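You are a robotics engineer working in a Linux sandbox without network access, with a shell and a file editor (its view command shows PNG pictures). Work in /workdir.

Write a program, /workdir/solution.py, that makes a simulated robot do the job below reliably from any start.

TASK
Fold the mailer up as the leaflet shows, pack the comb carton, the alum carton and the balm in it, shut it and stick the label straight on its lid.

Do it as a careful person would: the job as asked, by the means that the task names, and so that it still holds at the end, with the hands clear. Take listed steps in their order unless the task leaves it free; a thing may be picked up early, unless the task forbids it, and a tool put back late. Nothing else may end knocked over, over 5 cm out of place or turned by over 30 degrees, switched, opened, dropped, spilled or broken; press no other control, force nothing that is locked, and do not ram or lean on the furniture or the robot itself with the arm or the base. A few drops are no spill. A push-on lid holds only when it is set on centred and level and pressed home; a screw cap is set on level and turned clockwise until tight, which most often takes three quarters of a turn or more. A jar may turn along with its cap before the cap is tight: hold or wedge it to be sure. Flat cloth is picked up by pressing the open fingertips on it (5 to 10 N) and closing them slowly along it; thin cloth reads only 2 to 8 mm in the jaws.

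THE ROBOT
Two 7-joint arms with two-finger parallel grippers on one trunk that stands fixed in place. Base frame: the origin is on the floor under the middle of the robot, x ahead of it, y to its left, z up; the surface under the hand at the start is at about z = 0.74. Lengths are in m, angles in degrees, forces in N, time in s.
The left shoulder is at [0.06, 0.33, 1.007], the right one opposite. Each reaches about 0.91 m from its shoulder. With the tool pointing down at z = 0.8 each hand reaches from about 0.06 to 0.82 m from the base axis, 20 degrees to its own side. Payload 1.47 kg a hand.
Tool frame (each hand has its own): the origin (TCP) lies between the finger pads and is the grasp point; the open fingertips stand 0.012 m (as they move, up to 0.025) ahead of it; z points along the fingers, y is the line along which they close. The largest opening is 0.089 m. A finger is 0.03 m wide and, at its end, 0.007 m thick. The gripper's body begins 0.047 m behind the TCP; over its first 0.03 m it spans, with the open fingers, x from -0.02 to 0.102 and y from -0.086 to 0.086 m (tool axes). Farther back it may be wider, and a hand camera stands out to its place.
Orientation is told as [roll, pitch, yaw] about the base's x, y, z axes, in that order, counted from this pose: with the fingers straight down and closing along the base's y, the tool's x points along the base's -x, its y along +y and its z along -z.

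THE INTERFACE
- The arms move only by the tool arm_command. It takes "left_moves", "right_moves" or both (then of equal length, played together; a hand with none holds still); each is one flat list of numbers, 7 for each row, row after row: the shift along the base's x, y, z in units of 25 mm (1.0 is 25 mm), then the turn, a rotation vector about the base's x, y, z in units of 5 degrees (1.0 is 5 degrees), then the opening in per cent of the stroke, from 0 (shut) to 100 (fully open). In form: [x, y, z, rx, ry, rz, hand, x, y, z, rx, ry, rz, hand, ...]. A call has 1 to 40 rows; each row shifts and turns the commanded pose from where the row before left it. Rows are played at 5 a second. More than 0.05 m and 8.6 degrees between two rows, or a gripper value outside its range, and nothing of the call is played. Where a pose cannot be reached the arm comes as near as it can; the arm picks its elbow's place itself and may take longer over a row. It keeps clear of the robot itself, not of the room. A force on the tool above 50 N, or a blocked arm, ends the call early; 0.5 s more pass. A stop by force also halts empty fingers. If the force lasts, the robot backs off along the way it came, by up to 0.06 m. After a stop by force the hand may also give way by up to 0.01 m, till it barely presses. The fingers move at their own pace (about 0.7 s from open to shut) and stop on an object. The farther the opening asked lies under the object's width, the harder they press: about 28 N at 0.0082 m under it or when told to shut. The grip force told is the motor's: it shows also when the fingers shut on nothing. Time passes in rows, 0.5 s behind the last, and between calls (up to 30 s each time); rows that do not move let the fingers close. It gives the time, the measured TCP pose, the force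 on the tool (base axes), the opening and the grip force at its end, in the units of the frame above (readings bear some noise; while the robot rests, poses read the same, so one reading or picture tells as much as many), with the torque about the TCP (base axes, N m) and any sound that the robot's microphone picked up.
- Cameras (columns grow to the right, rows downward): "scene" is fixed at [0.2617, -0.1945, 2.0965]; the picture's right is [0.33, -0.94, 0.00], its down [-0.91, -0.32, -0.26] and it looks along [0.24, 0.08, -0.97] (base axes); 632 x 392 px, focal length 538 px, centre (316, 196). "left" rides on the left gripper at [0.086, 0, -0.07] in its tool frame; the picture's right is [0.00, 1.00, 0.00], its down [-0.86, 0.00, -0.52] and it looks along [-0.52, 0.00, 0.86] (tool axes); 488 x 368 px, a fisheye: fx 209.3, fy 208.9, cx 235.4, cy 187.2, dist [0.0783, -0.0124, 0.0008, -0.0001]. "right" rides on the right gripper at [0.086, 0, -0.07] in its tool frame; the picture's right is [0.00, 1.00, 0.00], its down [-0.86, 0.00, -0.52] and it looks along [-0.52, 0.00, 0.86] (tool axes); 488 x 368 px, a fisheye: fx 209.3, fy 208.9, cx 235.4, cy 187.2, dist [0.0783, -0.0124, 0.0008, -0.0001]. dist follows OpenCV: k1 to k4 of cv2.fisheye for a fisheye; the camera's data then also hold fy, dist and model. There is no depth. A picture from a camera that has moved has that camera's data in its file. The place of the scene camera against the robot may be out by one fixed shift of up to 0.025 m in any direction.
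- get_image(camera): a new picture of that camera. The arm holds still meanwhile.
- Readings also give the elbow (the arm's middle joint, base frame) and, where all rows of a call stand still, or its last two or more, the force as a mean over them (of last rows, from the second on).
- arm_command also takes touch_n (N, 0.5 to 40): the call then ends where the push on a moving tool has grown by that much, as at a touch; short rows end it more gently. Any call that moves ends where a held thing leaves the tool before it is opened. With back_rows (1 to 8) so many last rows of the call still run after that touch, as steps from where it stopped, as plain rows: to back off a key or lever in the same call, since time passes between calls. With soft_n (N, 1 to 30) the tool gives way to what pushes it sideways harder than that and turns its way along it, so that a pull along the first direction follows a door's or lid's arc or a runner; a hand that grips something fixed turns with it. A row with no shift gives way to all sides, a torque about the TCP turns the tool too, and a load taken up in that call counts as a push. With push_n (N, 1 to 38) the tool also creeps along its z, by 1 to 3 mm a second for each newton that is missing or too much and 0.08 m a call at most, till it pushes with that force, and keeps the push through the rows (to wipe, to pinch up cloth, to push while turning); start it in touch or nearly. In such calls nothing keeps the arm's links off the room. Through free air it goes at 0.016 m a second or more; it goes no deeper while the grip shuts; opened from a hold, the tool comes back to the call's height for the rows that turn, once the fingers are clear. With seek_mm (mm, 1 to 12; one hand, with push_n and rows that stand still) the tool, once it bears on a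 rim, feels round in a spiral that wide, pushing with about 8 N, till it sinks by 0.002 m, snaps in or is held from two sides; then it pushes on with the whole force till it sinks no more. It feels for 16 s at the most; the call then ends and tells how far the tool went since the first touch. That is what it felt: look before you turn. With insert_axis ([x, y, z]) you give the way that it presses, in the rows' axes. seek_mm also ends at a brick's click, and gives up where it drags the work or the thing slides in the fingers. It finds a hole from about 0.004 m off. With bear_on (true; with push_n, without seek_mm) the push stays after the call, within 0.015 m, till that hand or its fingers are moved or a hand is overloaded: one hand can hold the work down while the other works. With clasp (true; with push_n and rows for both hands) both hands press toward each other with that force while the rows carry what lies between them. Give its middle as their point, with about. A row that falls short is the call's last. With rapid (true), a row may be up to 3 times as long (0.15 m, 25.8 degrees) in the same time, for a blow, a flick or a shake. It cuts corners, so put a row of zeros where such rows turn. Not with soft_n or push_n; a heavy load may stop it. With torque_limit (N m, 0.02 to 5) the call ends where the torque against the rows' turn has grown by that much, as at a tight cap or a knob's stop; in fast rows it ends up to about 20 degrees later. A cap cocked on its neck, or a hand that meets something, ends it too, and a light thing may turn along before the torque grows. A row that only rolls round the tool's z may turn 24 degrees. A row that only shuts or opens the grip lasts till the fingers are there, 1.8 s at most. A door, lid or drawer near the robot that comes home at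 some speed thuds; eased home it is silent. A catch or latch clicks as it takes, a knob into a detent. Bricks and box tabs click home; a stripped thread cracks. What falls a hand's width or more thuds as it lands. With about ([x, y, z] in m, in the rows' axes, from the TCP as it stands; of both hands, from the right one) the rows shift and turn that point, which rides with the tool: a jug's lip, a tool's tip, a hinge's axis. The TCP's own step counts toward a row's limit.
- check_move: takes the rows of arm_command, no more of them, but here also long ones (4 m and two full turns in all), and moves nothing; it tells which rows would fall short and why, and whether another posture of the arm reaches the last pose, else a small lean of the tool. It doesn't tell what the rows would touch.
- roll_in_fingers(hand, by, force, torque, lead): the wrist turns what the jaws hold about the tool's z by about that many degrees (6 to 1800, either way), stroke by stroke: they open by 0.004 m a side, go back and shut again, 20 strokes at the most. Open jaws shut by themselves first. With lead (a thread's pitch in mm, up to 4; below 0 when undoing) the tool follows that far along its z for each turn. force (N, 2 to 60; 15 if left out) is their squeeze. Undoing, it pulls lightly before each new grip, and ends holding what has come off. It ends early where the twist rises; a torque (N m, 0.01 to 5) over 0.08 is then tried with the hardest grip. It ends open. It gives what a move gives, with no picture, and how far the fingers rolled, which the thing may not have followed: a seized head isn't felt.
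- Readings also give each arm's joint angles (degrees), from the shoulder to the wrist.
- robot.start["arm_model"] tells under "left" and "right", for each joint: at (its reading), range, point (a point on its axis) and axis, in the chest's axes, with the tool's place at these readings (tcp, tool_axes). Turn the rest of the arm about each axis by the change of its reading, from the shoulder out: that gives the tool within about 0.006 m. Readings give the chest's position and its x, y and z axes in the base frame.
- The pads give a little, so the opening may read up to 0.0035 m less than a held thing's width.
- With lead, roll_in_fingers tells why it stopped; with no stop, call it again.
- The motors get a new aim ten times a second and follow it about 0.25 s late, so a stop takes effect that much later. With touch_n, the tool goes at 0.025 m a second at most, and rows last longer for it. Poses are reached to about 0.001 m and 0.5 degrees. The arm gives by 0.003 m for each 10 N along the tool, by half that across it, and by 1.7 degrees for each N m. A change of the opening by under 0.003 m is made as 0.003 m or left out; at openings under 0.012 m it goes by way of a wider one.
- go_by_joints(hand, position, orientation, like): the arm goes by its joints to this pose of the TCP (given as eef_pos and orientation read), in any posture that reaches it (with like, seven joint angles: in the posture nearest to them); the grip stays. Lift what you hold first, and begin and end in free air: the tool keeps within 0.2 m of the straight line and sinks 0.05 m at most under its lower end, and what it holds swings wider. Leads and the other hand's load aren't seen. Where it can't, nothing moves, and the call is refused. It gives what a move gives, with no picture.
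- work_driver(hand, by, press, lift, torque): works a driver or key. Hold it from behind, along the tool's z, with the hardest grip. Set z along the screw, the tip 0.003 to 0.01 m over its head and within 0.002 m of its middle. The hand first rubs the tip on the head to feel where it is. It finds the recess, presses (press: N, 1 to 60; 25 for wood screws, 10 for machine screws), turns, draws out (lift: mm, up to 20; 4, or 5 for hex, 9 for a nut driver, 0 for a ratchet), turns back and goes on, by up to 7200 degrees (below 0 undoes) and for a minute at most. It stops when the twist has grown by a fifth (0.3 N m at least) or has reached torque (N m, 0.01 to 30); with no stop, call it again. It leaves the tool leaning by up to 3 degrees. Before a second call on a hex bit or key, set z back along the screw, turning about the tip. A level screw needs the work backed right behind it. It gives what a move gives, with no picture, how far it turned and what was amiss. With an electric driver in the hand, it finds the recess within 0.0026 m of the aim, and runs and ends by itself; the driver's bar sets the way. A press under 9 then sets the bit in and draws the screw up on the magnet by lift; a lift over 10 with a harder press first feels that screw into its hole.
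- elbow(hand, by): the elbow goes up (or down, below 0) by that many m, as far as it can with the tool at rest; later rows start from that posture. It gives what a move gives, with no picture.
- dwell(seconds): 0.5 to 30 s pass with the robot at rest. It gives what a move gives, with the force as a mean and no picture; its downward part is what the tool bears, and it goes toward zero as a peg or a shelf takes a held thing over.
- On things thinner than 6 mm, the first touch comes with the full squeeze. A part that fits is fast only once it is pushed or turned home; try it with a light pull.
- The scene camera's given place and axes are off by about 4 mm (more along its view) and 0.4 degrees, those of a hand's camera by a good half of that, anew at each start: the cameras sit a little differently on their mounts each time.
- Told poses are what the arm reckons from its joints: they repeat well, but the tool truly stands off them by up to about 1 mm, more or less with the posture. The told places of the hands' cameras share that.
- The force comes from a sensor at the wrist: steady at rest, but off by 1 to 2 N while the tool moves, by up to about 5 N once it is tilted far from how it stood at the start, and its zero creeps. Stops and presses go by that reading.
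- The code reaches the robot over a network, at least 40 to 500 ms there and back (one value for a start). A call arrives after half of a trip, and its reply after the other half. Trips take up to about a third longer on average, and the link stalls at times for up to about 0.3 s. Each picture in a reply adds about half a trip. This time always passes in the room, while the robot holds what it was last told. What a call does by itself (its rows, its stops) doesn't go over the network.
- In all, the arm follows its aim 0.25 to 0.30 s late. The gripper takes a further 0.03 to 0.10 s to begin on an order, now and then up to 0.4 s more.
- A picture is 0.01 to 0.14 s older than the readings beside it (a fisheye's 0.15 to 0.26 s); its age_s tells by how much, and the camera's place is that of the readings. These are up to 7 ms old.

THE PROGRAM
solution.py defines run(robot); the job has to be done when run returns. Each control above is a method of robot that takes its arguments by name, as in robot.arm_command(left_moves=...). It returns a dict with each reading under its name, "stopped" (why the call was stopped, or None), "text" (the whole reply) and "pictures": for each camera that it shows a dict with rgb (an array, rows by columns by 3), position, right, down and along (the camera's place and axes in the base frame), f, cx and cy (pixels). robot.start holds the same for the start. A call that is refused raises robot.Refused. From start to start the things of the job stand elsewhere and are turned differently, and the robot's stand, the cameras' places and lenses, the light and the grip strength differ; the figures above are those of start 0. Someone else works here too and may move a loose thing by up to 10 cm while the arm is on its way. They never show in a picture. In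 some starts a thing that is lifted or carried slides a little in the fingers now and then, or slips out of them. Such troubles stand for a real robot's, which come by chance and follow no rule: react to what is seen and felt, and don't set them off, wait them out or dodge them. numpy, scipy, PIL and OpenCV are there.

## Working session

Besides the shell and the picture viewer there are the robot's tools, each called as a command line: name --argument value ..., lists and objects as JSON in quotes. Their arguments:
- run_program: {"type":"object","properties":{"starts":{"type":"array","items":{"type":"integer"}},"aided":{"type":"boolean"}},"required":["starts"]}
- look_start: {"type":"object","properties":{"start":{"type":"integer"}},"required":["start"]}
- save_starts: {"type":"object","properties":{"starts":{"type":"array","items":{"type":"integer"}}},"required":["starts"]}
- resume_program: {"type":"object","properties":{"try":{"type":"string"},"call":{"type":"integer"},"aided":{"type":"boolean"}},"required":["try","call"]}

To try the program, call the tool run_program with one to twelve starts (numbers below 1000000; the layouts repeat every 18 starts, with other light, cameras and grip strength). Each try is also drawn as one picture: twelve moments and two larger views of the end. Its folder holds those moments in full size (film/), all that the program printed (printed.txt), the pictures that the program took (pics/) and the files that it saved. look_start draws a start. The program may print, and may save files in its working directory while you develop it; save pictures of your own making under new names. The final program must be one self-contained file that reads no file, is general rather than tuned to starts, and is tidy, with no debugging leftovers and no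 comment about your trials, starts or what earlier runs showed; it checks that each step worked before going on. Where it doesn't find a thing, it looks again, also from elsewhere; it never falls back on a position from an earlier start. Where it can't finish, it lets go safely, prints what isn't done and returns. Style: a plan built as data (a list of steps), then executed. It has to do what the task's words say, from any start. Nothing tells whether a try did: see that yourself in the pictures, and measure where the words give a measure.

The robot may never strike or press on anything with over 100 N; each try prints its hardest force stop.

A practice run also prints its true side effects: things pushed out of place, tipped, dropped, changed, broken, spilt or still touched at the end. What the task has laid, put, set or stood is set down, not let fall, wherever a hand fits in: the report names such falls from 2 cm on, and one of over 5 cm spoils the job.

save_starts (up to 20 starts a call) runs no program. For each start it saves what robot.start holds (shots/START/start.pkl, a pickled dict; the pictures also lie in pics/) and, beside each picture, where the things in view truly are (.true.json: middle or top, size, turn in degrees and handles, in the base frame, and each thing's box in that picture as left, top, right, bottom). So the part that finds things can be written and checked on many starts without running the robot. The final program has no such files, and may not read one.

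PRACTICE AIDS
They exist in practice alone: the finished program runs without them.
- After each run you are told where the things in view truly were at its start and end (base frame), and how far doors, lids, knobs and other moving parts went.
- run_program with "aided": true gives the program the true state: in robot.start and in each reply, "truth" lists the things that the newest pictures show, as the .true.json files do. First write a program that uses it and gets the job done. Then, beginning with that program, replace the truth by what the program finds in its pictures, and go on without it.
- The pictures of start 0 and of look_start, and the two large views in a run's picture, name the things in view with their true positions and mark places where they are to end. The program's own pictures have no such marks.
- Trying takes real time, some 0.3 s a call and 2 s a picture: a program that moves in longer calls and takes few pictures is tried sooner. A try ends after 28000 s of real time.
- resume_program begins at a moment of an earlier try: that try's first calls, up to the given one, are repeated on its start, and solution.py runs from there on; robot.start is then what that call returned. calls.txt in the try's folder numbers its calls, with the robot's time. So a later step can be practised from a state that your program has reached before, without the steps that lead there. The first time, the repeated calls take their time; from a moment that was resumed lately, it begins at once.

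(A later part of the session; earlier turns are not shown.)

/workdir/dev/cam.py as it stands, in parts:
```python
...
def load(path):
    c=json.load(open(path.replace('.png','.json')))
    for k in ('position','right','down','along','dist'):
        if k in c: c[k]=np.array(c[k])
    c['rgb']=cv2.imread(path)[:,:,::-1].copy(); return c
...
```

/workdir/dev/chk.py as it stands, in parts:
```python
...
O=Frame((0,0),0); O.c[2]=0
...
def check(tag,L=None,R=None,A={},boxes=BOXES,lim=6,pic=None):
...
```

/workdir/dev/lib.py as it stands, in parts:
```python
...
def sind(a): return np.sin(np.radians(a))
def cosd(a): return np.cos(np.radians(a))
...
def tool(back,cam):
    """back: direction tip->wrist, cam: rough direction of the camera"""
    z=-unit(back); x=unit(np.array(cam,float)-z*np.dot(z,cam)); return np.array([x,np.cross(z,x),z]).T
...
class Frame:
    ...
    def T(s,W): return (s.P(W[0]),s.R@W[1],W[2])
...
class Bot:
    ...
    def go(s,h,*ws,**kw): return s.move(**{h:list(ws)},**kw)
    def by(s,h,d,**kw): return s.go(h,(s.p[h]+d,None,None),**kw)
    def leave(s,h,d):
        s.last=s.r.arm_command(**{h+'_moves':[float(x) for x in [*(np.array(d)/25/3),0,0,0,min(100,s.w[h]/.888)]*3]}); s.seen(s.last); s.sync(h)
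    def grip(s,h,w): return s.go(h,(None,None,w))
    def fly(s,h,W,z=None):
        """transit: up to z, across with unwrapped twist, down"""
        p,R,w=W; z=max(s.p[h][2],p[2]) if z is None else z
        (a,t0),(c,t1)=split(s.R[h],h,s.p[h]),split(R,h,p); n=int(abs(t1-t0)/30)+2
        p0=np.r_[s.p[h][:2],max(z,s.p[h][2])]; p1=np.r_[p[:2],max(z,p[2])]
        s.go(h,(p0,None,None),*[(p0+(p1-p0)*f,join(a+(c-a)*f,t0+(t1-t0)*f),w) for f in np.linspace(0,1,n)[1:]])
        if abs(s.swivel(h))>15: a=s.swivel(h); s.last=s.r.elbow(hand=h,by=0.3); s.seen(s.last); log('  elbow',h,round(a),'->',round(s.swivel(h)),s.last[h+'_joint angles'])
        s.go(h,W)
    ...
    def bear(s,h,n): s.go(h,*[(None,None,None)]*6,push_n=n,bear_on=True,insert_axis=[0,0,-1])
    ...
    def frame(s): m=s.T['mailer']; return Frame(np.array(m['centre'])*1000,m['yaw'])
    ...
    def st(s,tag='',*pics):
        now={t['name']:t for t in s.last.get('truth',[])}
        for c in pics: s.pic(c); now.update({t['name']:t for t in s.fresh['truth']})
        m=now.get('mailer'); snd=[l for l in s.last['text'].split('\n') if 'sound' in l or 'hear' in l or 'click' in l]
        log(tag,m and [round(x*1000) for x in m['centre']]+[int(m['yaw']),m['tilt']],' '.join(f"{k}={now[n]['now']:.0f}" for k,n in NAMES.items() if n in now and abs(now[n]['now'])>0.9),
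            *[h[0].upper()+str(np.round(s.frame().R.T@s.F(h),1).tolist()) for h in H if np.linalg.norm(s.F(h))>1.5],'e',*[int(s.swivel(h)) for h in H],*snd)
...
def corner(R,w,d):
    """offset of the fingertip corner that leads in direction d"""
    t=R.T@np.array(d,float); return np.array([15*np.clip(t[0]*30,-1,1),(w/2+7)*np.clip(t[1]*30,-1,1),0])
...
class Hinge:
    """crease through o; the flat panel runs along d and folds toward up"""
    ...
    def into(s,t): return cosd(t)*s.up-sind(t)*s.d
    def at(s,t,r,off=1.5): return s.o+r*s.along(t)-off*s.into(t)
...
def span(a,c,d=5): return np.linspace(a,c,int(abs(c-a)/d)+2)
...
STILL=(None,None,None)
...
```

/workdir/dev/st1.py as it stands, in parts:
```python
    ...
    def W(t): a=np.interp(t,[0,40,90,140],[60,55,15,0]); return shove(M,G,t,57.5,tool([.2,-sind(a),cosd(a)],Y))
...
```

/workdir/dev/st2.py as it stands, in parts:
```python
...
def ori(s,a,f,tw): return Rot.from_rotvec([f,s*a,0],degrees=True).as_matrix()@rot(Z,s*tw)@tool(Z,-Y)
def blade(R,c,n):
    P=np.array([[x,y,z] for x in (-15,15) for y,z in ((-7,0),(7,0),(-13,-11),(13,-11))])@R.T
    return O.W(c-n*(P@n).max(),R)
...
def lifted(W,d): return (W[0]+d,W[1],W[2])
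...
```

```bash
cd /workdir/dev; cat chk.py geo.py cam.py; ls /workdir/runs | tail -5; ls /workdir/runs/030_start17/pics | tail; ls s | head -50
```

```text
"""static offline checks of hand poses given in the mailer frame"""
import os; _d=os.getcwd(); os.chdir('/tmp')
from lib import *
os.chdir(_d)
import geo
O=Frame((0,0),0); O.c[2]=0
ARM={h:geo.Arm(h) for h in H}
def solve(h,W,box):
    F=Frame(box[:2],box[2]); p=F.P(W[0])/1000; R=F.R@W[1]; a=ARM[h]
    sh=np.array([0.06,-0.33*SIDE[h]]); d=p[:2]-R[:2,2]*0.247-sh; az=np.degrees(np.arctan2(d[1],d[0]))
    q=np.array([az,-15,0,115,0,80,0.]); p0,Rq,_,_=a.fk(q); (s0,t0),(s1,t1)=split(Rq,h,p0*1000),split(R,h,p*1000)
    for f in np.linspace(0,1,9)[1:]: q,e=a.ik(p0+(p-p0)*f,join(s0+(s1-s0)*f,t0+(t1-t0)*f),q,30 if f<1 else 60)
    return q,e
def caps(h,q):
    p,R,P,Ax=ARM[h].fk(q); top=p-R[:,2]*0.247; k=P[4]+Ax[4]*np.dot(P[3]-P[4],Ax[4])*0.55
    seg=[(P[1]-[0,0,.27],P[1],.07),(P[1],P[3],.065),(P[3],k,.06),(k,P[4],.05),(P[4],top,.058),(top+R[:,2]*-.02,p-R[:,2]*0.15,.045)]
    return np.vstack([np.c_[np.linspace(a,b,8),[r]*8] for a,b,r in seg])
BOXES=[(430,0,-90),(480,-50,-90),(450,130,-85)]
def check(tag,L=None,R=None,A={},boxes=BOXES,lim=6,pic=None):
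    hs={h:w for h,w in (('left',L),('right',R)) if w}; s=tag+':'
    for h,w in hs.items(): s+=f' {h[0]}'+str({k:(float(d),p) for k,(d,p) in geo.clear(A,w).items() if d<lim}).replace("'","").replace(' ','')
    if len(hs)==2: s+=' gap'+str(geo.hand_gap(L,R)).replace('np.float64','').replace("'","").replace(' ','')
    for b in boxes:
        Q={h:solve(h,w,b) for h,w in hs.items()}; C={h:caps(h,Q[h][0]) for h in hs}; t=''
        for h in hs:
            if Q[h][1]>1e-3: t+=f' {h[0]}IK{Q[h][1]*1000:.0f}'
            low=(C[h][8:,2]-C[h][8:,3]).min()-0.74
            if low<0.09: t+=f' {h[0]}low{low*1000:.0f}'
            m=np.minimum(Q[h][0]-ARM[h].lim[:,0],ARM[h].lim[:,1]-Q[h][0])
            if m.min()<10: t+=f' {h[0]}j{m.argmin()+1}'
        if len(hs)==2:
            a,c=C['left'],C['right']; t+=' a%.0f'%(1000*(np.linalg.norm(a[:,None,:3]-c[None,:,:3],axis=2)-a[:,None,3]-c[None,:,3]).min())
        s+=' |'+t
    print(s)
    if pic is not None: pic.append(np.hstack([geo.render(A,list(hs.values()),v,300,480) for v in ((-60,30),(0,0),(-90,0),(-90,89))]))
"""offline geometry: gripper, mailer, arm"""
import numpy as np, cv2, pickle
from scipy.spatial import cKDTree, ConvexHull
from scipy.spatial.transform import Rotation as Rot
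def unit(v): v=np.array(v,float); return v/np.linalg.norm(v)
def rot(ax,deg): return Rot.from_rotvec(unit(ax)*np.radians(deg)).as_matrix()
def tipz_mm(w):
    c=(w/2+26-35)/55; return 59.1+55*np.sqrt(1-c*c)+61-150
def box(x,y,z): return np.array([[a,b,c] for a in x for b in y for c in z],float)
def prism(yz,hx): return np.array([[s*hx,y,z] for y,z in yz for s in (-1,1)],float)
def cyl(r,z0,z1): return np.array([[r*np.cos(a),r*np.sin(a),z] for a in np.arange(12)*np.pi/6 for z in (z0,z1)])
def gripper(w):
    h=w/2; zt=tipz_mm(w); q=np.arccos((h-9)/55)-np.arctan2(42.039,35.465)
    e=np.array([35,-91])+54*np.array([np.cos(q+0.436),np.sin(q+0.436)])
    P={}
    for s,n in ((1,'+'),(-1,'-')):
        m=np.array([1,s,1])
        P['tip'+n]=box((-15,15),(h,h+7),(zt-11,zt))*m
        P['pad'+n]=box((-15,15),(h,h+13),(zt-42,zt-11))*m
        P['link'+n]=prism([(h+1,zt-42),(h+13,zt-42),(h+31,zt-58),(e[0]+2,e[1]+2),(e[0],e[1]-8),(35,-91),(14,-76)],12)*m
    P['body']=np.vstack([box((-21,21),(-51,51),(-47,)),box((-28,28),(-52,52),(-85,)),box((-36,36),(-44,44),(-148,))])
    P['cam']=box((-15,15),(-15,15),(-26,0))@rot([0,1,0],-31).T+[86,0,-70]
    P['stalk']=np.vstack([box((33,35),(-6,6),(-128,-116)),box((88,90),(-6,6),(-92,-80))])
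    P['bbox']=box((-57,-30),(-13,13),(-120,-80))
    P['flange']=cyl(40,-150,-290)
    return P
def surf(V,step=4):
    H=ConvexHull(V,qhull_options='QJ'); out=[]
    for a,b,c in V[H.simplices]:
        n=int(max(np.linalg.norm(b-a),np.linalg.norm(c-a),np.linalg.norm(c-b))/step)+1
        i,j=np.meshgrid(np.arange(n+1),np.arange(n+1)); k=i+j<=n
        out.append(a+np.outer(i[k]/n,b-a)+np.outer(j[k]/n,c-a))
    P=np.vstack(out); _,ix=np.unique(np.round(P/step*1.5),axis=0,return_index=True)
    return np.vstack([V,P[ix]])
_C={}
def cloud(w):
    w=int(round(w))
    if w not in _C:
        G=gripper(w); S=[surf(v,3 if k[:3] in('tip','pad') else 6) for k,v in G.items()]
        _C[w]=(np.vstack(S),np.concatenate([[k]*len(s) for k,s in zip(G,S)]))
    return _C[w]
def mir(p): return [(-u,v) for u,v in p]
EAR=[(80,47),(116,47),(118.5,50),(118.5,92),(95,107),(80,107)]
WING=[(72.2,112),(90,115),(103,122),(116,133),(128,148),(128,167),(72.2,187)]
PANELS={'floor':(None,None,None,[(-83.2,-43.5),(83.2,-43.5),(83.2,43.5),(-83.2,43.5)]),
 'fw':('floor',(0,-43.5),(-1,0),[(-80,-43.5),(80,-43.5),(80,-110),(-80,-110)]),
 'bw':('floor',(0,43.5),(1,0),[(-80,43.5),(80,43.5),(80,108.6),(-80,108.6)]),
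 'l':('bw',(0,108.6),(1,0),[(-73,108.6),(73,108.6),(73,193),(-73,193)]),
 'tf':('l',(0,192.1),(1,0),[(-68,192.1),(68,192.1),(68,236),(62,248),(50,253),(-50,253),(-62,248),(-68,236)])}
for s,n in ((1,'r'),(-1,'l')):
    f=lambda p,t=1:[(s*u,t*v) for u,v in p]
    PANELS[n+'fe']=('fw',(s*80,0),(0,-s),f(EAR,-1)); PANELS[n+'be']=('bw',(s*80,0),(0,-s),f(EAR))
    PANELS[n+'lw']=('l',(s*72.2,0),(0,-s),f(WING))
    PANELS[n+'ow']=('floor',(s*83.2,0),(0,-s),f([(83.2,-45),(148.2,-45),(148.2,45),(83.2,45)]))
    PANELS[n+'wt']=(n+'ow',(s*148.2,0),(0,-s),f([(148.2,-41.5),(155.2,-41.5),(155.2,41.5),(148.2,41.5)]))
    PANELS[n+'iw']=(n+'wt',(s*155.2,0),(0,-s),f([(155.2,-41.5),(218.5,-38.3),(218.5,38.3),(155.2,41.5)]))
def frames(A):
    F={}
    for n,(par,o,ax,poly) in PANELS.items():
        if par is None: F[n]=(np.eye(3),np.zeros(3)); continue
        R=rot([*ax,0],A.get(n,0)); o=np.array([*o,1.5]); Rp,tp=F[par]
        F[n]=(Rp@R,Rp@(o-R@o)+tp)
    return F
def slabs(A):
    return {n:np.array([[u,v,z] for u,v in PANELS[n][3] for z in (0,3)])@R.T+t for n,(R,t) in frames(A).items()}
_EQ={n:ConvexHull(np.array(p[3],float)).equations for n,p in PANELS.items()}
def clear(A,hand):
    """hand=(tcp mm, R, opening mm) in mailer frame -> {panel:(dist,part)}"""
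    p,R,w=hand; C,names=cloud(w); W=C@R.T+p; out={}
    i=W[:,2].argmin(); out['table']=(round(W[i,2],1),str(names[i]))
    for n,(Rn,t) in frames(A).items():
        L=(W-t)@Rn; d2=(L[:,:2]@_EQ[n][:,:2].T+_EQ[n][:,2]).max(1); dz=np.abs(L[:,2]-1.5)-1.5
        d=np.where((d2>0)|(dz>0),np.hypot(np.maximum(d2,0),np.maximum(dz,0)),np.maximum(d2,dz)); i=d.argmin()
        out[n]=(round(d[i],1),str(names[i]))
    return out
def hand_gap(a,b):
    (Ca,na),(Cb,nb)=cloud(a[2]),cloud(b[2]); d,j=cKDTree(Ca@a[1].T+a[0]).query(Cb@b[1].T+b[0]); i=d.argmin()
    return round(d[i],1),str(na[j[i]]),str(nb[i])
def render(A,hands,view=(-60,30),size=420,span=440,centre=(0,20,70)):
    az,el=np.radians(view); f=-np.array([np.cos(el)*np.cos(az),np.cos(el)*np.sin(az),np.sin(el)]); r=unit(np.cross(f,[0,0,1])); d=np.cross(f,r)
    im=np.full((size,size,3),235,np.uint8); zb=np.full((size,size),1e9); S=[(V,(110,160,200)) for V in slabs(A).values()]
    for k,(p,R,w) in enumerate(hands):
        for n,V in gripper(w).items():
            S.append((V@R.T+p,((90,90,90) if n not in('body','flange') else ((230,190,170),(170,230,190))[k])))
    yy,xx=np.mgrid[:size,:size]
    for V,col in S:
        Hh=ConvexHull(V,qhull_options='QJ'); Q=(V-centre)@np.array([r,d,f]).T; Q[:,:2]=Q[:,:2]*size/span+size/2
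        for s,e in zip(Hh.simplices,Hh.equations):
            if e[:3]@f>-0.02: continue
            T=Q[s]; x0,y0=np.clip(np.floor(T[:,:2].min(0)).astype(int),0,size); x1,y1=np.clip(np.ceil(T[:,:2].max(0)).astype(int)+1,0,size)
            Mx=np.c_[T[:,:2],np.ones(3)]
            if abs(np.linalg.det(Mx))<1e-3 or x1<=x0 or y1<=y0: continue
            B=np.stack([xx[y0:y1,x0:x1],yy[y0:y1,x0:x1],np.ones((y1-y0,x1-x0))],-1)@np.linalg.inv(Mx)
            z=B@T[:,2]; m=(B.min(-1)>-1e-6)&(z<zb[y0:y1,x0:x1]); zb[y0:y1,x0:x1][m]=z[m]
            im[y0:y1,x0:x1][m]=np.array(col)*(0.7+0.3*(e[:3]@unit([0.3,-0.5,0.8])))
    ed=(np.abs(cv2.Laplacian(np.minimum(zb,2000),cv2.CV_64F))>4); im[ed]=im[ed]//2
    return im
class Arm:
    def __init__(s,h):
        m=pickle.load(open('/workdir/shots/0/start.pkl','rb'))['arm_model'][h]
        s.at=np.array(m['at']); s.lim=np.array(m['range']); s.pt=np.array(m['point'])+[0,0,1.007]; s.ax=np.array([unit(a) for a in m['axis']])
        s.tcp=np.array(m['tcp'])+[0,0,1.007]; s.R=np.array(m['tool_axes']).T; s.K=[np.cross(np.eye(3),a) for a in s.ax]
    def fk(s,q):
        R=np.eye(3); t=np.zeros(3); P=[]; Ax=[]
        for i in range(7):
            P.append(R@s.pt[i]+t); Ax.append(R@s.ax[i]); a=np.radians(q[i]-s.at[i]); K=s.K[i]; Ri=np.eye(3)+np.sin(a)*K+(1-np.cos(a))*K@K
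            t=R@(s.pt[i]-Ri@s.pt[i])+t; R=R@Ri
        return R@s.tcp+t,R@s.R,np.array(P),np.array(Ax)
    def ik(s,p,R,q,it=60):
        q=np.array(q,float); mid=s.lim.mean(1); half=(s.lim[:,1]-s.lim[:,0])/2
        for k in range(it):
            pc,Rc,P,Ax=s.fk(q); e=np.r_[p-pc,0.2*Rot.from_matrix(R@Rc.T).as_rotvec()]
            if np.linalg.norm(e)<2e-4 and k>3: break
            J=np.vstack([np.cross(Ax,pc-P).T,0.2*Ax.T]); Jp=J.T@np.linalg.inv(J@J.T+2e-4*np.eye(6))
            dq=Jp@e-(np.eye(7)-Jp@J)@(((q-mid)/half)**5)*(0.1 if k<it-15 else 0)
            dq*=min(1,0.25/np.abs(dq).max()); q=np.clip(q+np.degrees(dq),s.lim[:,0]+2,s.lim[:,1]-2)
        return q,np.linalg.norm(e)
import cv2, numpy as np, json
def load(path):
    c=json.load(open(path.replace('.png','.json')))
    for k in ('position','right','down','along','dist'):
        if k in c: c[k]=np.array(c[k])
    c['rgb']=cv2.imread(path)[:,:,::-1].copy(); return c
def project(c,P):
    d=np.asarray(P,float)-c['position']; x,y,z=d@c['right'],d@c['down'],d@c['along']
    if 'dist' in c:
        r=np.hypot(x,y); t=np.arctan2(r,z); k=c['dist']; t2=t*t
        s=t*(1+t2*(k[0]+t2*(k[1]+t2*(k[2]+t2*k[3]))))/np.maximum(r,1e-9)
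        return np.stack([c['cx']+c['f']*x*s,c['cy']+c['fy']*y*s],-1)
    return np.stack([c['cx']+c['f']*x/z,c['cy']+c['f']*y/z],-1)
def rays(c,px):
    px=np.asarray(px,float); x=(px[...,0]-c['cx'])/c['f']; y=(px[...,1]-c['cy'])/c.get('fy',c['f'])
    z=np.ones_like(x)
    if 'dist' in c:
        rd=np.hypot(x,y); t=rd.copy(); k=c['dist']
        for _ in range(12):
            t2=t*t; t=rd/(1+t2*(k[0]+t2*(k[1]+t2*(k[2]+t2*k[3]))))
        s=np.sin(t)/np.maximum(rd,1e-9); x,y,z=x*s,y*s,np.cos(t)
    return x[...,None]*c['right']+y[...,None]*c['down']+z[...,None]*c['along']
def plane(c,o,u,v,ur,vr,res=0.0005):
    U,V=np.meshgrid(np.arange(ur[0],ur[1],res),np.arange(vr[1],vr[0],-res))
    P=np.array(o)+U[...,None]*np.array(u)+V[...,None]*np.array(v)
    m=project(c,P).astype(np.float32)
    return cv2.remap(c['rgb'],m[...,0],m[...,1],cv2.INTER_CUBIC)
def grid(im,ur,vr,res,step=0.02):
    im=im.copy(); ov=im.copy()
    for a in np.arange(np.ceil(ur[0]/step)*step,ur[1],step):
        x=int(round((a-ur[0])/res)); cv2.line(ov,(x,0),(x,im.shape[0]),(255,255,255),1); cv2.putText(im,str(int(round(a*1000))),(x+1,12),0,0.4,(255,255,0),1)
    for a in np.arange(np.ceil(vr[0]/step)*step,vr[1],step):
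        y=int(round((vr[1]-a)/res)); cv2.line(ov,(0,y),(im.shape[1],y),(255,255,255),1); cv2.putText(im,str(int(round(a*1000))),(0,y-1),0,0.4,(255,255,0),1)
    return cv2.addWeighted(im,0.75,ov,0.25,0)
def save(p,rgb): cv2.imwrite(p,np.ascontiguousarray(rgb[:,:,::-1]))
026_start17
027_start17
028_start17
029_start17
030_start17
150_scene.json
150_scene.png
160_right.json
160_right.png
166_scene.json
166_scene.png
t.py
```

View /workdir/runs/030_start17/film.png

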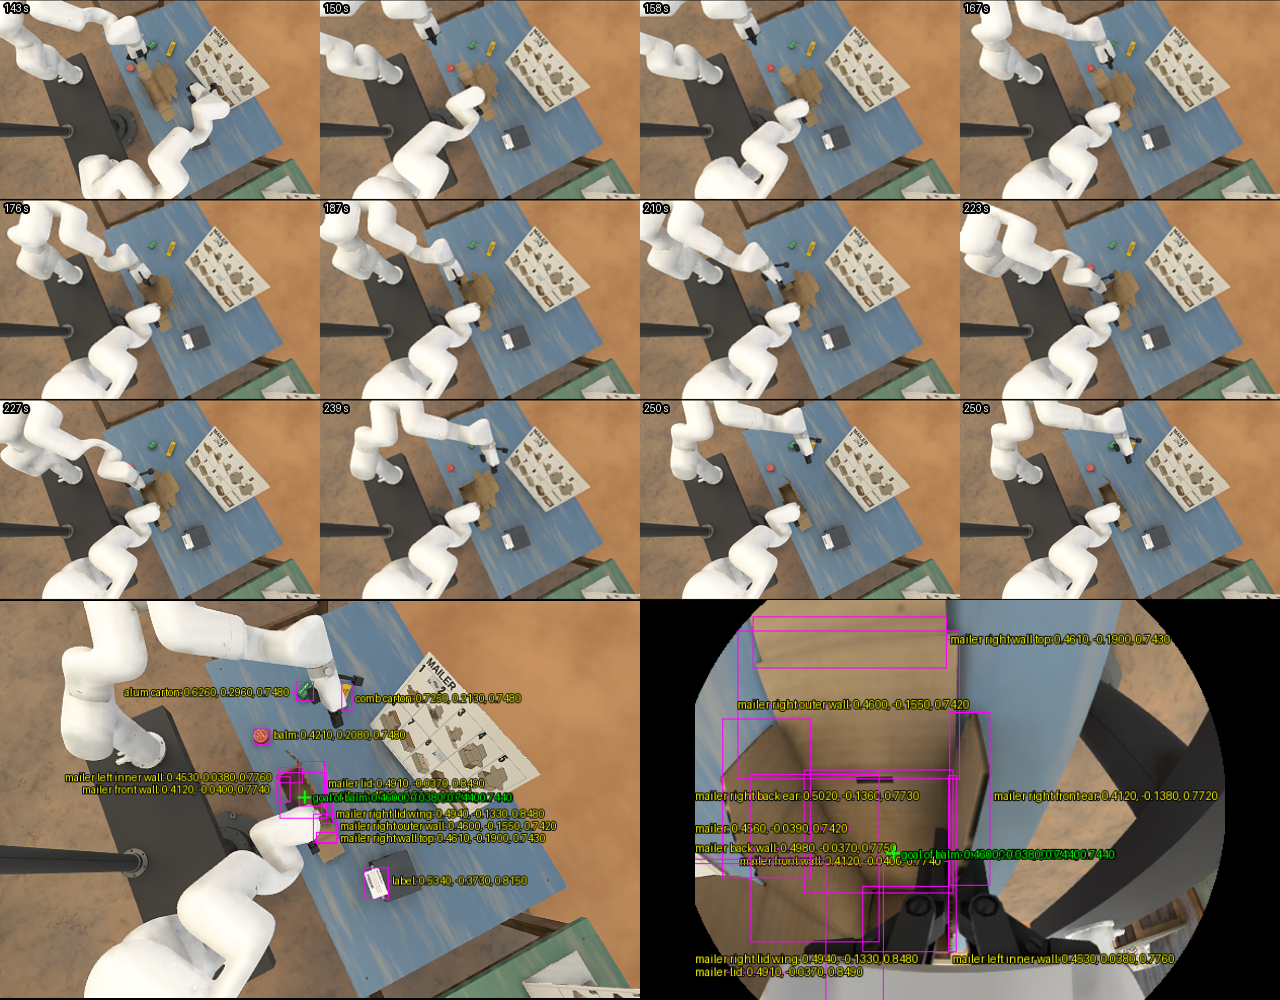

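```bash
cd /workdir; dev/last 1 200; dev/last 2 200; ls runs/030_start17; cat runs/030_start17/printed.txt | head -30; ls dev/*.png dev/s/*.png 2>/dev/null | head -30; ls /workdir
```

```text
/workdir/runs/030_start17
== seat from call 117
['taken']
seat [456, -38, 741, -88, 0] fw=90 lfe=90 lbe=90 llw=21 low=90 lwt=88 liw=91 rfe=-13 L[-1.8, -3.7, 10.4] R[0.5, 0.7, 4.4] e -6 -1
[]
off [456, -38, 742, -88, 0] fw=90 lfe=89 lbe=89 llw=21 low=90 lwt=89 liw=91 rfe=-13 R[0.3, 0.5, 4.7] e -3 -1
== upright from call 121
  elbow left -17 -> -10 [23.7, 25.9, -17.6, 91.9, 50.6, 65.6, -12.7]
behind [456, -38, 742, -88, 0] fw=90 bw=57 tf=1 lfe=89 llw=21 rfe=-13 rwt=1 R[-0.1, 0.4, 5.0] e -10 -1
80 [456, -38, 742, -88, 0] fw=90 bw=79 l=1 tf=1 llw=21 rfe=-13 rlw=1 rwt=1 R[0.4, 0.1, 5.1] e -5 -1
92 [456, -38, 742, -88, 0] fw=90 bw=90 l=3 tf=1 llw=21 rfe=-13 rlw=1 rwt=1 R[0.4, -0.0, 4.9] e -3 -1
104 [455, -38, 743, -88, 2] fw=91 bw=91 l=20 tf=2 llw=21 rfe=-13 rlw=1 rwt=1 R[1.3, -1.7, 5.4] e -1 -1
rel [456, -39, 742, -88, 1] fw=90 bw=91 l=6 lfe=89 liw=91 rfe=-13 rlw=1 rwt=1 R[0.9, -0.1, 5.7] e -11 -1
 [456, -39, 742, -88, 1] fw=90 bw=91 l=6 lfe=89 liw=91 rfe=-13 rlw=1 rwt=1 R[1.2, 0.1, 5.8] e -10 -1
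== end at call 132
/workdir/runs/029_start17
== left1 from call 67
grip 2.8 [500, 1, 742, -88, 0] fw=90 bw=65 lfe=-13 rfe=-13 rbe=-1 rlw=1 e 3 -3
down [501, 2, 742, -88, 0] fw=90 bw=65 lfe=-13 rfe=-13 rbe=-1 rlw=1 R[0.1, -0.5, 3.2] e 3 -3
moved [459, -39, 742, -88, 0] fw=89 bw=64 lfe=-13 rfe=-13 rbe=-1 rlw=1 R[1.1, 2.2, 5.3] e 3 -1
behind [458, -39, 742, -88, 0] fw=89 lbe=-1 rfe=-13 rbe=-1 R[0.6, 1.6, 6.0] e -12 -1
30 [457, -39, 743, -88, 1] fw=91 lfe=-13 lbe=13 rfe=-13 rbe=-1 R[1.5, 1.0, 6.1] e -10 -1
60 [457, -40, 745, -88, 4] fw=94 lfe=-13 lbe=33 rfe=-13 rbe=-1 L[-2.5, -0.2, -0.2] R[2.6, 0.1, 6.3] e -8 -1
90 [457, -41, 745, -88, 4] fw=94 lfe=-13 lbe=75 rfe=-13 rbe=-1 L[-4.5, 0.8, -0.1] R[3.3, -0.7, 7.1] e -8 -1
145 [459, -45, 741, -90, 0] fw=90 bw=70 lfe=-13 lbe=117 llw=46 rfe=-13 L[-3.9, -1.4, 1.6] R[7.9, 0.6, 6.7] e -8 -1
rel [457, -40, 742, -88, 0] fw=90 bw=67 lbe=61 llw=21 rfe=-13 rbe=-1 R[2.7, 0.2, 6.0] e -4 -1
behind [457, -40, 742, -88, 0] fw=90 bw=67 lfe=-13 rfe=-13 rbe=-1 R[1.3, 0.2, 5.9] e -4 -1
30 [458, -40, 742, -89, 0] fw=90 lfe=27 lbe=61 rfe=-13 rbe=-1 L[-1.3, -2.4, 0.2] R[1.3, 1.0, 5.3] e -6 -1
60 [457, -40, 742, -88, 0] fw=90 lfe=56 lbe=61 rfe=-13 rbe=-1 L[-2.0, -1.5, -0.3] R[1.9, 0.4, 5.7] e -6 -1
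90 [457, -40, 742, -88, 0] fw=90 lfe=86 lbe=61 llw=21 rfe=-13 rbe=-1 L[-1.0, -1.8, -0.2] R[1.7, 0.6, 5.5] e -7 -1
166 [456, -40, 742, -88, 0] fw=90 bw=67 lfe=145 lbe=61 llw=21 rfe=-13 rbe=-1 R[2.2, 0.1, 5.9] e -7 -1
rel [456, -40, 742, -88, 0] fw=90 lfe=75 lbe=61 llw=21 rfe=-13 rbe=-1 R[2.0, 0.5, 5.6] e -1 -1
== left2 from call 96
rolled [455, -43, 774, -88, 15] fw=80 bw=65 lfe=75 rfe=-13 rlw=1 row=3 rwt=4 riw=3 R[1.3, 0.9, 0.3] e 0 0
under [455, -42, 774, -88, 15] fw=80 bw=65 lfe=75 rfe=-13 row=3 rwt=4 riw=3 R[1.3, 0.6, 0.5] e -5 0
flat [458, -39, 742, -88, 1] fw=88 bw=64 lfe=76 lbe=61 low=26 lwt=15 liw=12 rfe=-13 row=1 rwt=1 L[-1.2, -0.9, -0.8] R[2.9, -1.9, 5.5] e -4 -1
60 w0 [457, -39, 742, -88, 0] fw=89 bw=60 lfe=86 lbe=68 low=56 lwt=7 liw=6 rfe=-13 rwt=1 L[-0.3, -1.4, -0.6] R[1.5, 0.9, 4.0] e -2 -1
90 w0 [457, -39, 742, -88, 0] fw=90 lfe=89 lbe=87 llw=21 low=86 lwt=6 liw=5 rfe=-13 rwt=1 R[1.6, 1.1, 4.6] e -2 -1
140 w48 [457, -39, 742, -88, 0] fw=90 lfe=90 lbe=90 llw=21 low=90 lwt=36 liw=13 rfe=-13 rwt=1 R[0.9, 1.4, 3.8] e -2 -1
180 w56 [457, -39, 741, -88, 0] fw=90 lfe=89 lbe=89 llw=21 low=90 lwt=76 liw=10 rfe=-13 rwt=1 R[1.8, 0.1, 5.8] e -3 -1
225 w42 [456, -39, 741, -88, 0] fw=90 bw=57 lfe=90 lbe=90 low=90 lwt=100 liw=31 rfe=-13 rwt=1 L[0.9, -0.3, 1.2] R[1.2, 0.4, 5.0] e -5 -1
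245 w32 [456, -39, 742, -88, 0] fw=90 bw=57 lfe=90 lbe=90 low=90 lwt=100 liw=53 rfe=-13 rwt=1 L[1.3, 0.1, 0.9] R[1.4, 0.2, 5.2] e -7 -1
255 w26 [456, -38, 741, -88, 0] fw=90 bw=57 lfe=89 lbe=89 low=90 lwt=99 liw=62 rfe=-13 rwt=1 L[2.8, -0.2, -0.7] R[0.1, 0.8, 5.0] e -7 -1
265 w21 [456, -37, 742, -88, 0] fw=90 bw=57 lfe=89 lbe=89 low=89 lwt=92 liw=72 rfe=-13 rwt=1 L[4.9, -0.7, -0.1] R[-2.8, 0.8, 4.6] e -7 -1
275 w16 [457, -36, 741, -88, 0] fw=90 bw=57 lfe=89 lbe=89 low=89 lwt=77 liw=94 rfe=-13 rwt=1 L[4.6, -1.1, 5.2] R[-4.5, 1.5, 3.4] e -6 -1
pinch 13.6 [457, -36, 741, -88, 0] fw=89 bw=57 lfe=89 lbe=89 low=90 lwt=72 liw=103 rfe=-13 rwt=1 L[2.8, -1.9, 6.4] R[-3.9, 1.0, 3.8] e -6 -1
open [456, -38, 742, -88, 0] fw=90 lfe=89 lbe=89 low=90 lwt=79 liw=100 rfe=-13 rwt=1 R[0.3, 0.1, 5.1] e -7 -1
up [456, -38, 742, -88, 0] fw=90 lfe=89 lbe=89 low=90 lwt=80 liw=99 rfe=-13 rwt=1 R[1.5, -0.4, 6.0] e -2 -1
== end at call 117
calls.txt
film
film.png
log.txt
pics
printed.txt
solution.py
__pycache__
dev
pics
runs
shots
solution.py
start0
```

```bash
cd /workdir; ls pics | head; ls runs/0*/pics | grep -c png; grep -l leaflet -r runs/*/solution.py | head; ls /tmp/*.png | head -30; cat shots/17/pics/000_scene.true.json | python -c "
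import json,sys
for t in json.load(sys.stdin): print({k:v for k,v in t.items() if k!='box'})" | cut -c1-260
```

```text
154
/tmp/a.png
/tmp/b.png
/tmp/m0.png
/tmp/m1.png
/tmp/m2.png
/tmp/u004.png
/tmp/u006.png
/tmp/u009.png
/tmp/u011.png
/tmp/u013.png
/tmp/u016.png
/tmp/u019.png
/tmp/u022.png
/tmp/u024.pngTraceback (most recent call last):
  File "<string>", line 3, in <module>
    for t in json.load(sys.stdin): print({k:v for k,v in t.items() if k!='box'})
                                                         ^^^^^^^
AttributeError: 'str' object has no attribute 'items'
```

```bash
cd /workdir; python - <<'E'
import json,cv2,numpy as np
d=json.load(open('shots/17/pics/000_scene.true.json'))
for k,v in d.items():
    if isinstance(v,list):
        for t in v: print(str(t)[:230])
    else: print(k,str(v)[:200])
E
ls -la /tmp/*.png | head -20; ls runs/001*/pics runs/002*/pics runs/003*/pics| head -40
```

```text
time_s 0.0
{'name': 'mailer', 'centre': [0.523, 0.006, 0.741], 'size': [0.166, 0.087, 0.003], 'yaw': -84.0, 'tilt': 0, 'foot_top_z': [0.74, 0.743], 'box': [287, 146, 336, 201]}
{'name': 'comb carton', 'centre': [0.725, 0.213, 0.748], 'size': [0.11, 0.028, 0.016], 'yaw': 43.0, 'tilt': 0, 'foot_top_z': [0.74, 0.755], 'box': [328, 81, 347, 112]}
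{'name': 'mailer inside', 'top': [0.527, 0.006, 0.743], 'size': [0.122, 0.06], 'yaw': -84.0}
{'name': 'alum carton', 'centre': [0.626, 0.296, 0.748], 'size': [0.06, 0.036, 0.016], 'yaw': 26.0, 'tilt': 0, 'foot_top_z': [0.74, 0.755], 'box': [292, 79, 311, 98]}
{'name': 'balm', 'centre': [0.421, 0.208, 0.748], 'size': [0.053, 0.053, 0.016], 'yaw': -79.0, 'tilt': 0, 'foot_top_z': [0.74, 0.755], 'box': [250, 126, 266, 141]}
{'name': 'label', 'centre': [0.534, -0.373, 0.815], 'size': [0.076, 0.044, 0.0], 'yaw': -97.0, 'tilt': 0, 'foot_top_z': [0.815, 0.816], 'box': [359, 263, 383, 294]}
{'name': 'mailer left inner wall', 'centre': [0.505, 0.192, 0.741], 'handles': [[0.502, 0.216, 0.741]], 'moves': 'turns', 'axis': [0.99, 0.1, 0.0], 'pivot': [0.508, 0.16, 0.741], 'now': -0.0, 'shut_open': [90.0, 0.0], 'box': [268,
{'name': 'mailer left wall top', 'centre': [0.508, 0.157, 0.741], 'moves': 'turns', 'axis': [0.99, 0.1, 0.0], 'pivot': [0.509, 0.153, 0.741], 'now': -0.0, 'shut_open': [90.0, 0.0], 'box': [277, 130, 298, 143]}
{'name': 'mailer left outer wall', 'centre': [0.512, 0.121, 0.741], 'moves': 'turns', 'axis': [0.99, 0.1, 0.0], 'pivot': [0.515, 0.089, 0.741], 'now': -0.0, 'shut_open': [90.0, 0.0], 'box': [277, 131, 309, 159]}
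{'name': 'mailer left front ear', 'centre': [0.44, 0.097, 0.741], 'handles': [[0.442, 0.11, 0.741]], 'moves': 'turns', 'axis': [0.99, 0.1, 0.0], 'pivot': [0.439, 0.078, 0.741], 'now': -0.0, 'shut_open': [90.0, 0.0], 'box': [269, 1
{'name': 'mailer left back ear', 'centre': [0.587, 0.112, 0.741], 'handles': [[0.583, 0.124, 0.741]], 'moves': 'turns', 'axis': [0.99, 0.1, 0.0], 'pivot': [0.592, 0.093, 0.741], 'now': 0.0, 'shut_open': [90.0, 0.0], 'box': [305, 1
{'name': 'mailer right front ear', 'centre': [0.459, -0.1, 0.741], 'handles': [[0.464, -0.112, 0.741]], 'moves': 'turns', 'axis': [-0.99, -0.1, 0.0], 'pivot': [0.455, -0.081, 0.741], 'now': -0.0, 'shut_open': [90.0, 0.0], 'box': [
{'name': 'mailer front wall', 'centre': [0.448, -0.002, 0.741], 'moves': 'turns', 'axis': [-0.1, 0.99, 0.0], 'pivot': [0.48, 0.002, 0.741], 'now': 0.0, 'shut_open': [90.0, 0.0], 'box': [272, 160, 312, 210]}
{'name': 'mailer left lid wing', 'centre': [0.662, 0.116, 0.741], 'handles': [[0.667, 0.141, 0.741]], 'moves': 'turns', 'axis': [0.99, 0.1, 0.0], 'pivot': [0.664, 0.093, 0.741], 'now': 0.0, 'shut_open': [90.0, 0.0], 'box': [326, 1
{'name': 'mailer right outer wall', 'centre': [0.535, -0.109, 0.741], 'moves': 'turns', 'axis': [-0.99, -0.1, 0.0], 'pivot': [0.532, -0.077, 0.741], 'now': -0.0, 'shut_open': [90.0, 0.0], 'box': [313, 187, 347, 218]}
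{'name': 'mailer right wall top', 'centre': [0.539, -0.145, 0.741], 'moves': 'turns', 'axis': [-0.99, -0.1, 0.0], 'pivot': [0.538, -0.142, 0.741], 'now': -0.0, 'shut_open': [90.0, 0.0], 'box': [325, 204, 347, 219]}
-rw-r--r-- 1 agent agent 1883777 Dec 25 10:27 /tmp/a.png
-rw-r--r-- 1 agent agent  396991 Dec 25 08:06 /tmp/b.png
-rw-r--r-- 1 agent agent 2229240 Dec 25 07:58 /tmp/m0.png
-rw-r--r-- 1 agent agent 2210120 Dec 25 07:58 /tmp/m1.png
-rw-r--r-- 1 agent agent 2139063 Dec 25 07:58 /tmp/m2.png
-rw-r--r-- 1 agent agent 1190679 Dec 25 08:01 /tmp/u004.png
-rw-r--r-- 1 agent agent 1201435 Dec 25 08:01 /tmp/u006.png
-rw-r--r-- 1 agent agent 1219757 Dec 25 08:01 /tmp/u009.png
-rw-r--r-- 1 agent agent 1141423 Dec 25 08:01 /tmp/u011.png
-rw-r--r-- 1 agent agent 1124946 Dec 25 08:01 /tmp/u013.png
-rw-r--r-- 1 agent agent 1106398 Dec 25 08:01 /tmp/u016.png
-rw-r--r-- 1 agent agent  995453 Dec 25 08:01 /tmp/u019.png
-rw-r--r-- 1 agent agent  955545 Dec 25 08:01 /tmp/u022.png
-rw-r--r-- 1 agent agent 1000721 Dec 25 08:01 /tmp/u024.png
runs/002_start2/pics:
000_left.json
000_left.png
000_right.json
000_right.png
000_scene.json
000_scene.png

runs/003_start1/pics:
000_left.json
000_left.png
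000_right.json
000_right.png
000_scene.json
000_scene.png
002_scene.json
002_scene.png
004_right.json
004_right.png
006_right.json
006_right.png
009_right.json
009_right.png
011_right.json
011_right.png
013_right.json
013_right.png
016_right.json
016_right.png
019_right.json
019_right.png
022_right.json
022_right.png
024_right.json
024_right.pngls: cannot access 'runs/001*/pics': No such file or directory
```

View /tmp/b.png

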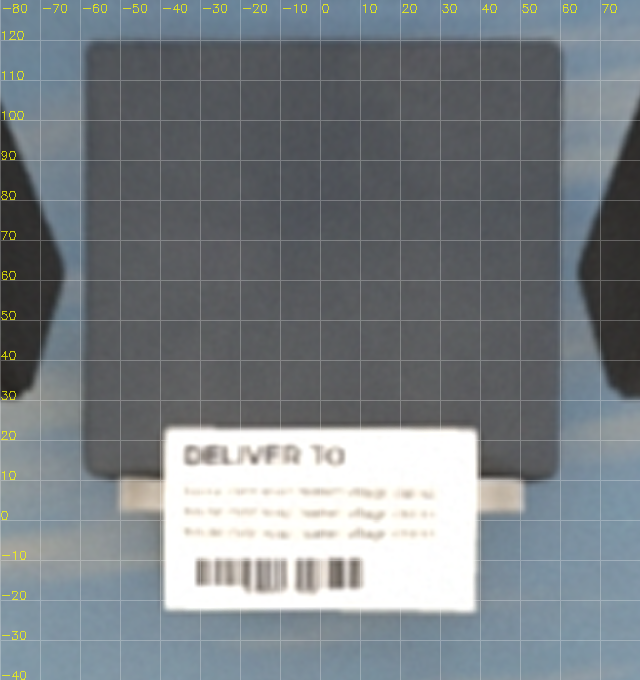

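```bash
cd /workdir/dev; cat py; cat > st4.py <<'E'
def Wbrace(s,w=40):
    R=tool([s*sind(12),0,cosd(12)],[s,0,0]); return R,(s*35,6),w
def Wear2(s,e,t,wall):
    R=ori(s,38,np.interp(t,[40,90],[0,12]),-90) if e>0 else ori(s,35,0,-90)
    Gw=Hinge([s*80,e*43.5,1.5],e*Y); G=Hinge(Gw.at(wall,28,0),s*X,Gw.into(wall))
    return blade(R,G.at(t,29),G.into(t))
E
cat > s/t.py <<'E'
exec(open('/workdir/dev/chk.py').read())
for f in ('st1','st2','st3','st4'): exec(open(f'/workdir/dev/{f}.py').read())
R,p,w=Wbrace(-1); L=O.W([*p,3],R,w,corner(R,w,-Z)*[1,0,1])
pics=[]
for t in (-20,0,30,60,90,120,150,170):
    check(f'b{t}',L,Wear2(1,1,t,66),dict(fw=77,bw=66,rbe=max(t,0)),pic=pics if t in(0,150) else None)
for t in (-20,0,30,60,90,120,150,170):
    check(f'f{t}',L,Wear2(1,-1,t,78),dict(fw=78,bw=66,rbe=80,rfe=max(t,0)),pic=pics if t in(150,) else None)
cv2.imwrite('/tmp/a.png',np.vstack(pics))
E
./py s/t.py
```

```text
#!/bin/bash
PYTHONPATH=/workdir/dev:$PYTHONPATH exec python "$@"
b-20: l{table:(3.0,tip+),floor:(0.0,tip+),fw:(1.1,link-),bw:(4.4,link+),l:(-1.3,link+)} r{rbe:(0.3,pad-),rlw:(5.8,body)} gap((80.8),bbox,cam) | a186 | a186 | a186
b0: l{table:(3.0,tip+),floor:(0.0,tip+),fw:(1.1,link-),bw:(4.4,link+),l:(-1.3,link+)} r{rbe:(-1.4,pad-)} gap((84.8),bbox,cam) | a192 | a192 | a192
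b30: l{table:(3.0,tip+),floor:(0.0,tip+),fw:(1.1,link-),bw:(4.4,link+),l:(-1.3,link+)} r{rbe:(-0.0,pad-)} gap((86.1),bbox,cam) | a194 | a194 | a194
b60: l{table:(3.0,tip+),floor:(0.0,tip+),fw:(1.1,link-),bw:(4.4,link+),l:(-1.3,link+)} r{rbe:(-0.0,tip-)} gap((77.6),bbox,cam) | a184 | a184 | a184
b90: l{table:(3.0,tip+),floor:(0.0,tip+),fw:(1.1,link-),bw:(4.4,link+),l:(-1.3,link+)} r{rbe:(0.1,tip-)} gap((61.8),bbox,cam) | a167 | a167 | a167
b120: l{table:(3.0,tip+),floor:(0.0,tip+),fw:(1.1,link-),bw:(4.4,link+),l:(-1.3,link+)} r{rbe:(-0.0,tip+)} gap((44.5),bbox,cam) | a149 | a149 | a149
b150: l{table:(3.0,tip+),floor:(0.0,tip+),fw:(1.1,link-),bw:(4.4,link+),l:(-1.3,link+)} r{rbe:(-0.0,tip+),rlw:(4.3,link+)} gap((27.0),bbox,cam) | a132 | a132 | a132
b170: l{table:(3.0,tip+),floor:(0.0,tip+),fw:(1.1,link-),bw:(4.4,link+),l:(-1.3,link+)} r{bw:(2.6,tip+),rbe:(0.0,tip+),rlw:(-1.4,link+)} gap((20.8),bbox,cam) | a126 | a126 | a126
f-20: l{table:(3.0,tip+),floor:(0.0,tip+),fw:(0.6,link-),bw:(4.4,link+),l:(-1.3,link+)} r{} gap((82.0),bbox,cam) | a180 | a180 | a180
f0: l{table:(3.0,tip+),floor:(0.0,tip+),fw:(0.6,link-),bw:(4.4,link+),l:(-1.3,link+)} r{rfe:(-1.3,pad+)} gap((82.6),bbox,cam) | a185 | a185 | a185
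f30: l{table:(3.0,tip+),floor:(0.0,tip+),fw:(0.6,link-),bw:(4.4,link+),l:(-1.3,link+)} r{rfe:(-0.0,pad+)} gap((80.8),bbox,cam) | a187 | a187 | a187
f60: l{table:(3.0,tip+),floor:(0.0,tip+),fw:(0.6,link-),bw:(4.4,link+),l:(-1.3,link+)} r{rfe:(-0.0,tip+)} gap((71.5),bbox,cam) | a178 | a178 | a178
f90: l{table:(3.0,tip+),floor:(0.0,tip+),fw:(0.6,link-),bw:(4.4,link+),l:(-1.3,link+)} r{rfe:(-0.0,tip+)} gap((56.6),bbox,cam) | a162 | a162 | a162
f120: l{table:(3.0,tip+),floor:(0.0,tip+),fw:(0.6,link-),bw:(4.4,link+),l:(-1.3,link+)} r{rfe:(-0.0,tip-)} gap((41.5),bbox,cam) | a146 | a146 | a146
f150: l{table:(3.0,tip+),floor:(0.0,tip+),fw:(0.6,link-),bw:(4.4,link+),l:(-1.3,link+)} r{rfe:(-0.0,pad-)} gap((24.6),bbox,cam) | a130 | a130 | a130
f170: l{table:(3.0,tip+),floor:(0.0,tip+),fw:(0.6,link-),bw:(4.4,link+),l:(-1.3,link+)} r{fw:(2.2,pad-),rfe:(-0.0,pad-)} gap((20.2),bbox,cam) | a124 | a124 | a124
```

```bash
cd /workdir/dev; cat >> st4.py <<'E'
def brace(b,s,w=36):
    h=H[s>0]; M=b.frame(); R,p,_=Wbrace(s); off=corner(R,0,-Z)*[1,0,1]
    b.fly(h,M.W([*p,75],R,0,off),900); b.go(h,M.W([*p,12],R,0,off)); b.go(h,M.W([*p,8],R,w,off)); b.st('in')
    b.go(h,M.W([*p,-4],R,w,off),touch_n=3,step=1); b.bear(h,20); b.st('braced',h)
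def ears2(b,s):
    h=H[s>0]; M=b.frame()
    for e,wall,top in ((1,66,165),(-1,78,170)):
        W=lambda t:M.T(Wear2(s,e,t,wall)); p=lifted(W(-20),M.R@[0,e*10,0])
        b.fly(h,lifted(p,M.R@[s*35,0,60]),900); b.go(h,p); b.st('behind')
        for a,c in ((-20,30),(30,60),(60,90),(90,130),(130,top)): b.go(h,*[W(t) for t in span(a,c,10)],STILL); b.st(f'{c}')
        b.go(h,*[W(t) for t in span(top,top/2,15)]); b.by(h,M.R@[s*40,0,60]); b.st('rel')
def unbrace(b,s):
    h=H[s>0]; b.leave(h,[0,0,10]); b.grip(h,0); b.by(h,[0,0,110])
def park(b,s): h=H[s>0]; b.fly(h,(np.array([400,-270*s,1000.]),b.R[h],0))
def allears(b):
    park(b,1); b.st('','scene')
    for s in (1,-1): brace(b,-s); ears2(b,s); unbrace(b,-s); park(b,-s); b.st('done','scene')
E
./mk 67 allears
```

```text
(no output)
```

resume_program --try "025_start17" --call 67 --aided true

```text
start 17: the program ran to its end; ended at 200 s after 33 calls; force stops 0; side effects: none; picture: runs/031_start17/film.png
truly, at the start (base frame, m): mailer middle [0.523, 0.006, 0.741], turned -84.0 degrees; comb carton middle [0.725, 0.213, 0.748], turned 43.0 degrees; mailer inside top [0.527, 0.006, 0.743], turned -84.0 degrees; alum carton middle [0.626, 0.296, 0.748], turned 26.0 degrees; balm middle [0.421, 0.208, 0.748], turned -79.0 degrees; label middle [0.534, -0.373, 0.815], turned -97.0 degrees; mailer left inner wall middle [0.505, 0.192, 0.741], turned to -0.0 degrees (shut 90.0, open 0.0); mailer left wall top middle [0.508, 0.157, 0.741], turned to -0.0 degrees (shut 90.0, open 0.0); mailer left outer wall middle [0.512, 0.121, 0.741], turned to -0.0 degrees (shut 90.0, open 0.0); mailer left front ear middle [0.44, 0.097, 0.741], turned to -0.0 degrees (shut 90.0, open 0.0); mailer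 left back ear middle [0.587, 0.112, 0.741], turned to 0.0 degrees (shut 90.0, open 0.0); mailer right front ear middle [0.459, -0.1, 0.741], turned to -0.0 degrees (shut 90.0, open 0.0); mailer front wall middle [0.448, -0.002, 0.741], turned to 0.0 degrees (shut 90.0, open 0.0); mailer left lid wing middle [0.662, 0.116, 0.741], turned to 0.0 degrees (shut 90.0, open 0.0); mailer right outer wall middle [0.535, -0.109, 0.741], turned to -0.0 degrees (shut 90.0, open 0.0); mailer right wall top middle [0.539, -0.145, 0.741], turned to -0.0 degrees (shut 90.0, open 0.0)
truly, at the end (base frame, m): mailer middle [0.504, 0.002, 0.741], turned -87.0 degrees; comb carton middle [0.725, 0.213, 0.748], turned 43.0 degrees; mailer inside top [0.508, 0.002, 0.743], turned -87.0 degrees; alum carton middle [0.626, 0.296, 0.748], turned 26.0 degrees; balm middle [0.421, 0.208, 0.748], turned -79.0 degrees; label middle [0.534, -0.373, 0.815], turned -97.0 degrees; mailer back wall middle [0.569, 0.004, 0.766], turned to 49.5 degrees (shut 90.0, open 0.0); mailer front wall middle [0.444, -0.001, 0.769], turned to 59.3 degrees (shut 90.0, open 0.0); mailer right front ear middle [0.464, -0.084, 0.777], turned to 78.7 degrees (shut 90.0, open 0.0); mailer lid middle [0.617, 0.007, 0.823], turned to 0.2 degrees (shut 90.0, open 0.0); mailer right wall top middle [0.511, -0.15, 0.742], turned to 0.0 degrees (shut 90.0, open 0.0); mailer left back ear middle [0.563, 0.103, 0.765], turned to -1.1 degrees (shut 90.0, open 0.0); mailer right outer wall middle [0.509, -0.114, 0.742], turned to 0.1 degrees (shut 90.0, open 0.0); mailer left front ear middle [0.438, 0.097, 0.766], turned to -8.9 degrees (shut 90.0, open 0.0); mailer right inner wall middle [0.512, -0.185, 0.742], turned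 to 0.0 degrees (shut 90.0, open 0.0); mailer right back ear middle [0.558, -0.082, 0.776], turned to 70.8 degrees (shut 90.0, open 0.0)
truly, parts that move: mailer left inner wall turns from 90 (shut) to 0 (open) degrees: -0 at the start, -0 to 0.6 on the way, 0.6 at the end; mailer left wall top turns from 90 (shut) to 0 (open) degrees: -0 at the start, -0.6 to -0 on the way, -0.6 at the end; mailer left outer wall turns from 90 (shut) to 0 (open) degrees: -0 at the start, -0 to 0.1 on the way, 0.1 at the end; mailer left front ear turns from 90 (shut) to 0 (open) degrees: -0 at the start, -13.1 to -0 on the way, -8.9 at the end; mailer left back ear turns from 90 (shut) to 0 (open) degrees: 0 at the start, -1.1 to 0 on the way, -1.1 at the end; mailer right front ear turns from 90 (shut) to 0 (open) degrees: -0 at the start, -13.1 to 151 on the way, 78.7 at the end; mailer front wall turns from 90 (shut) to 0 (open) degrees: 0 at the start, 0 to 82.6 on the way, 59.3 at the end; mailer left lid wing turns from 90 (shut) to 0 (open) degrees: 0 at the start, 0 to 0.1 on the way, 0.1 at the end
```

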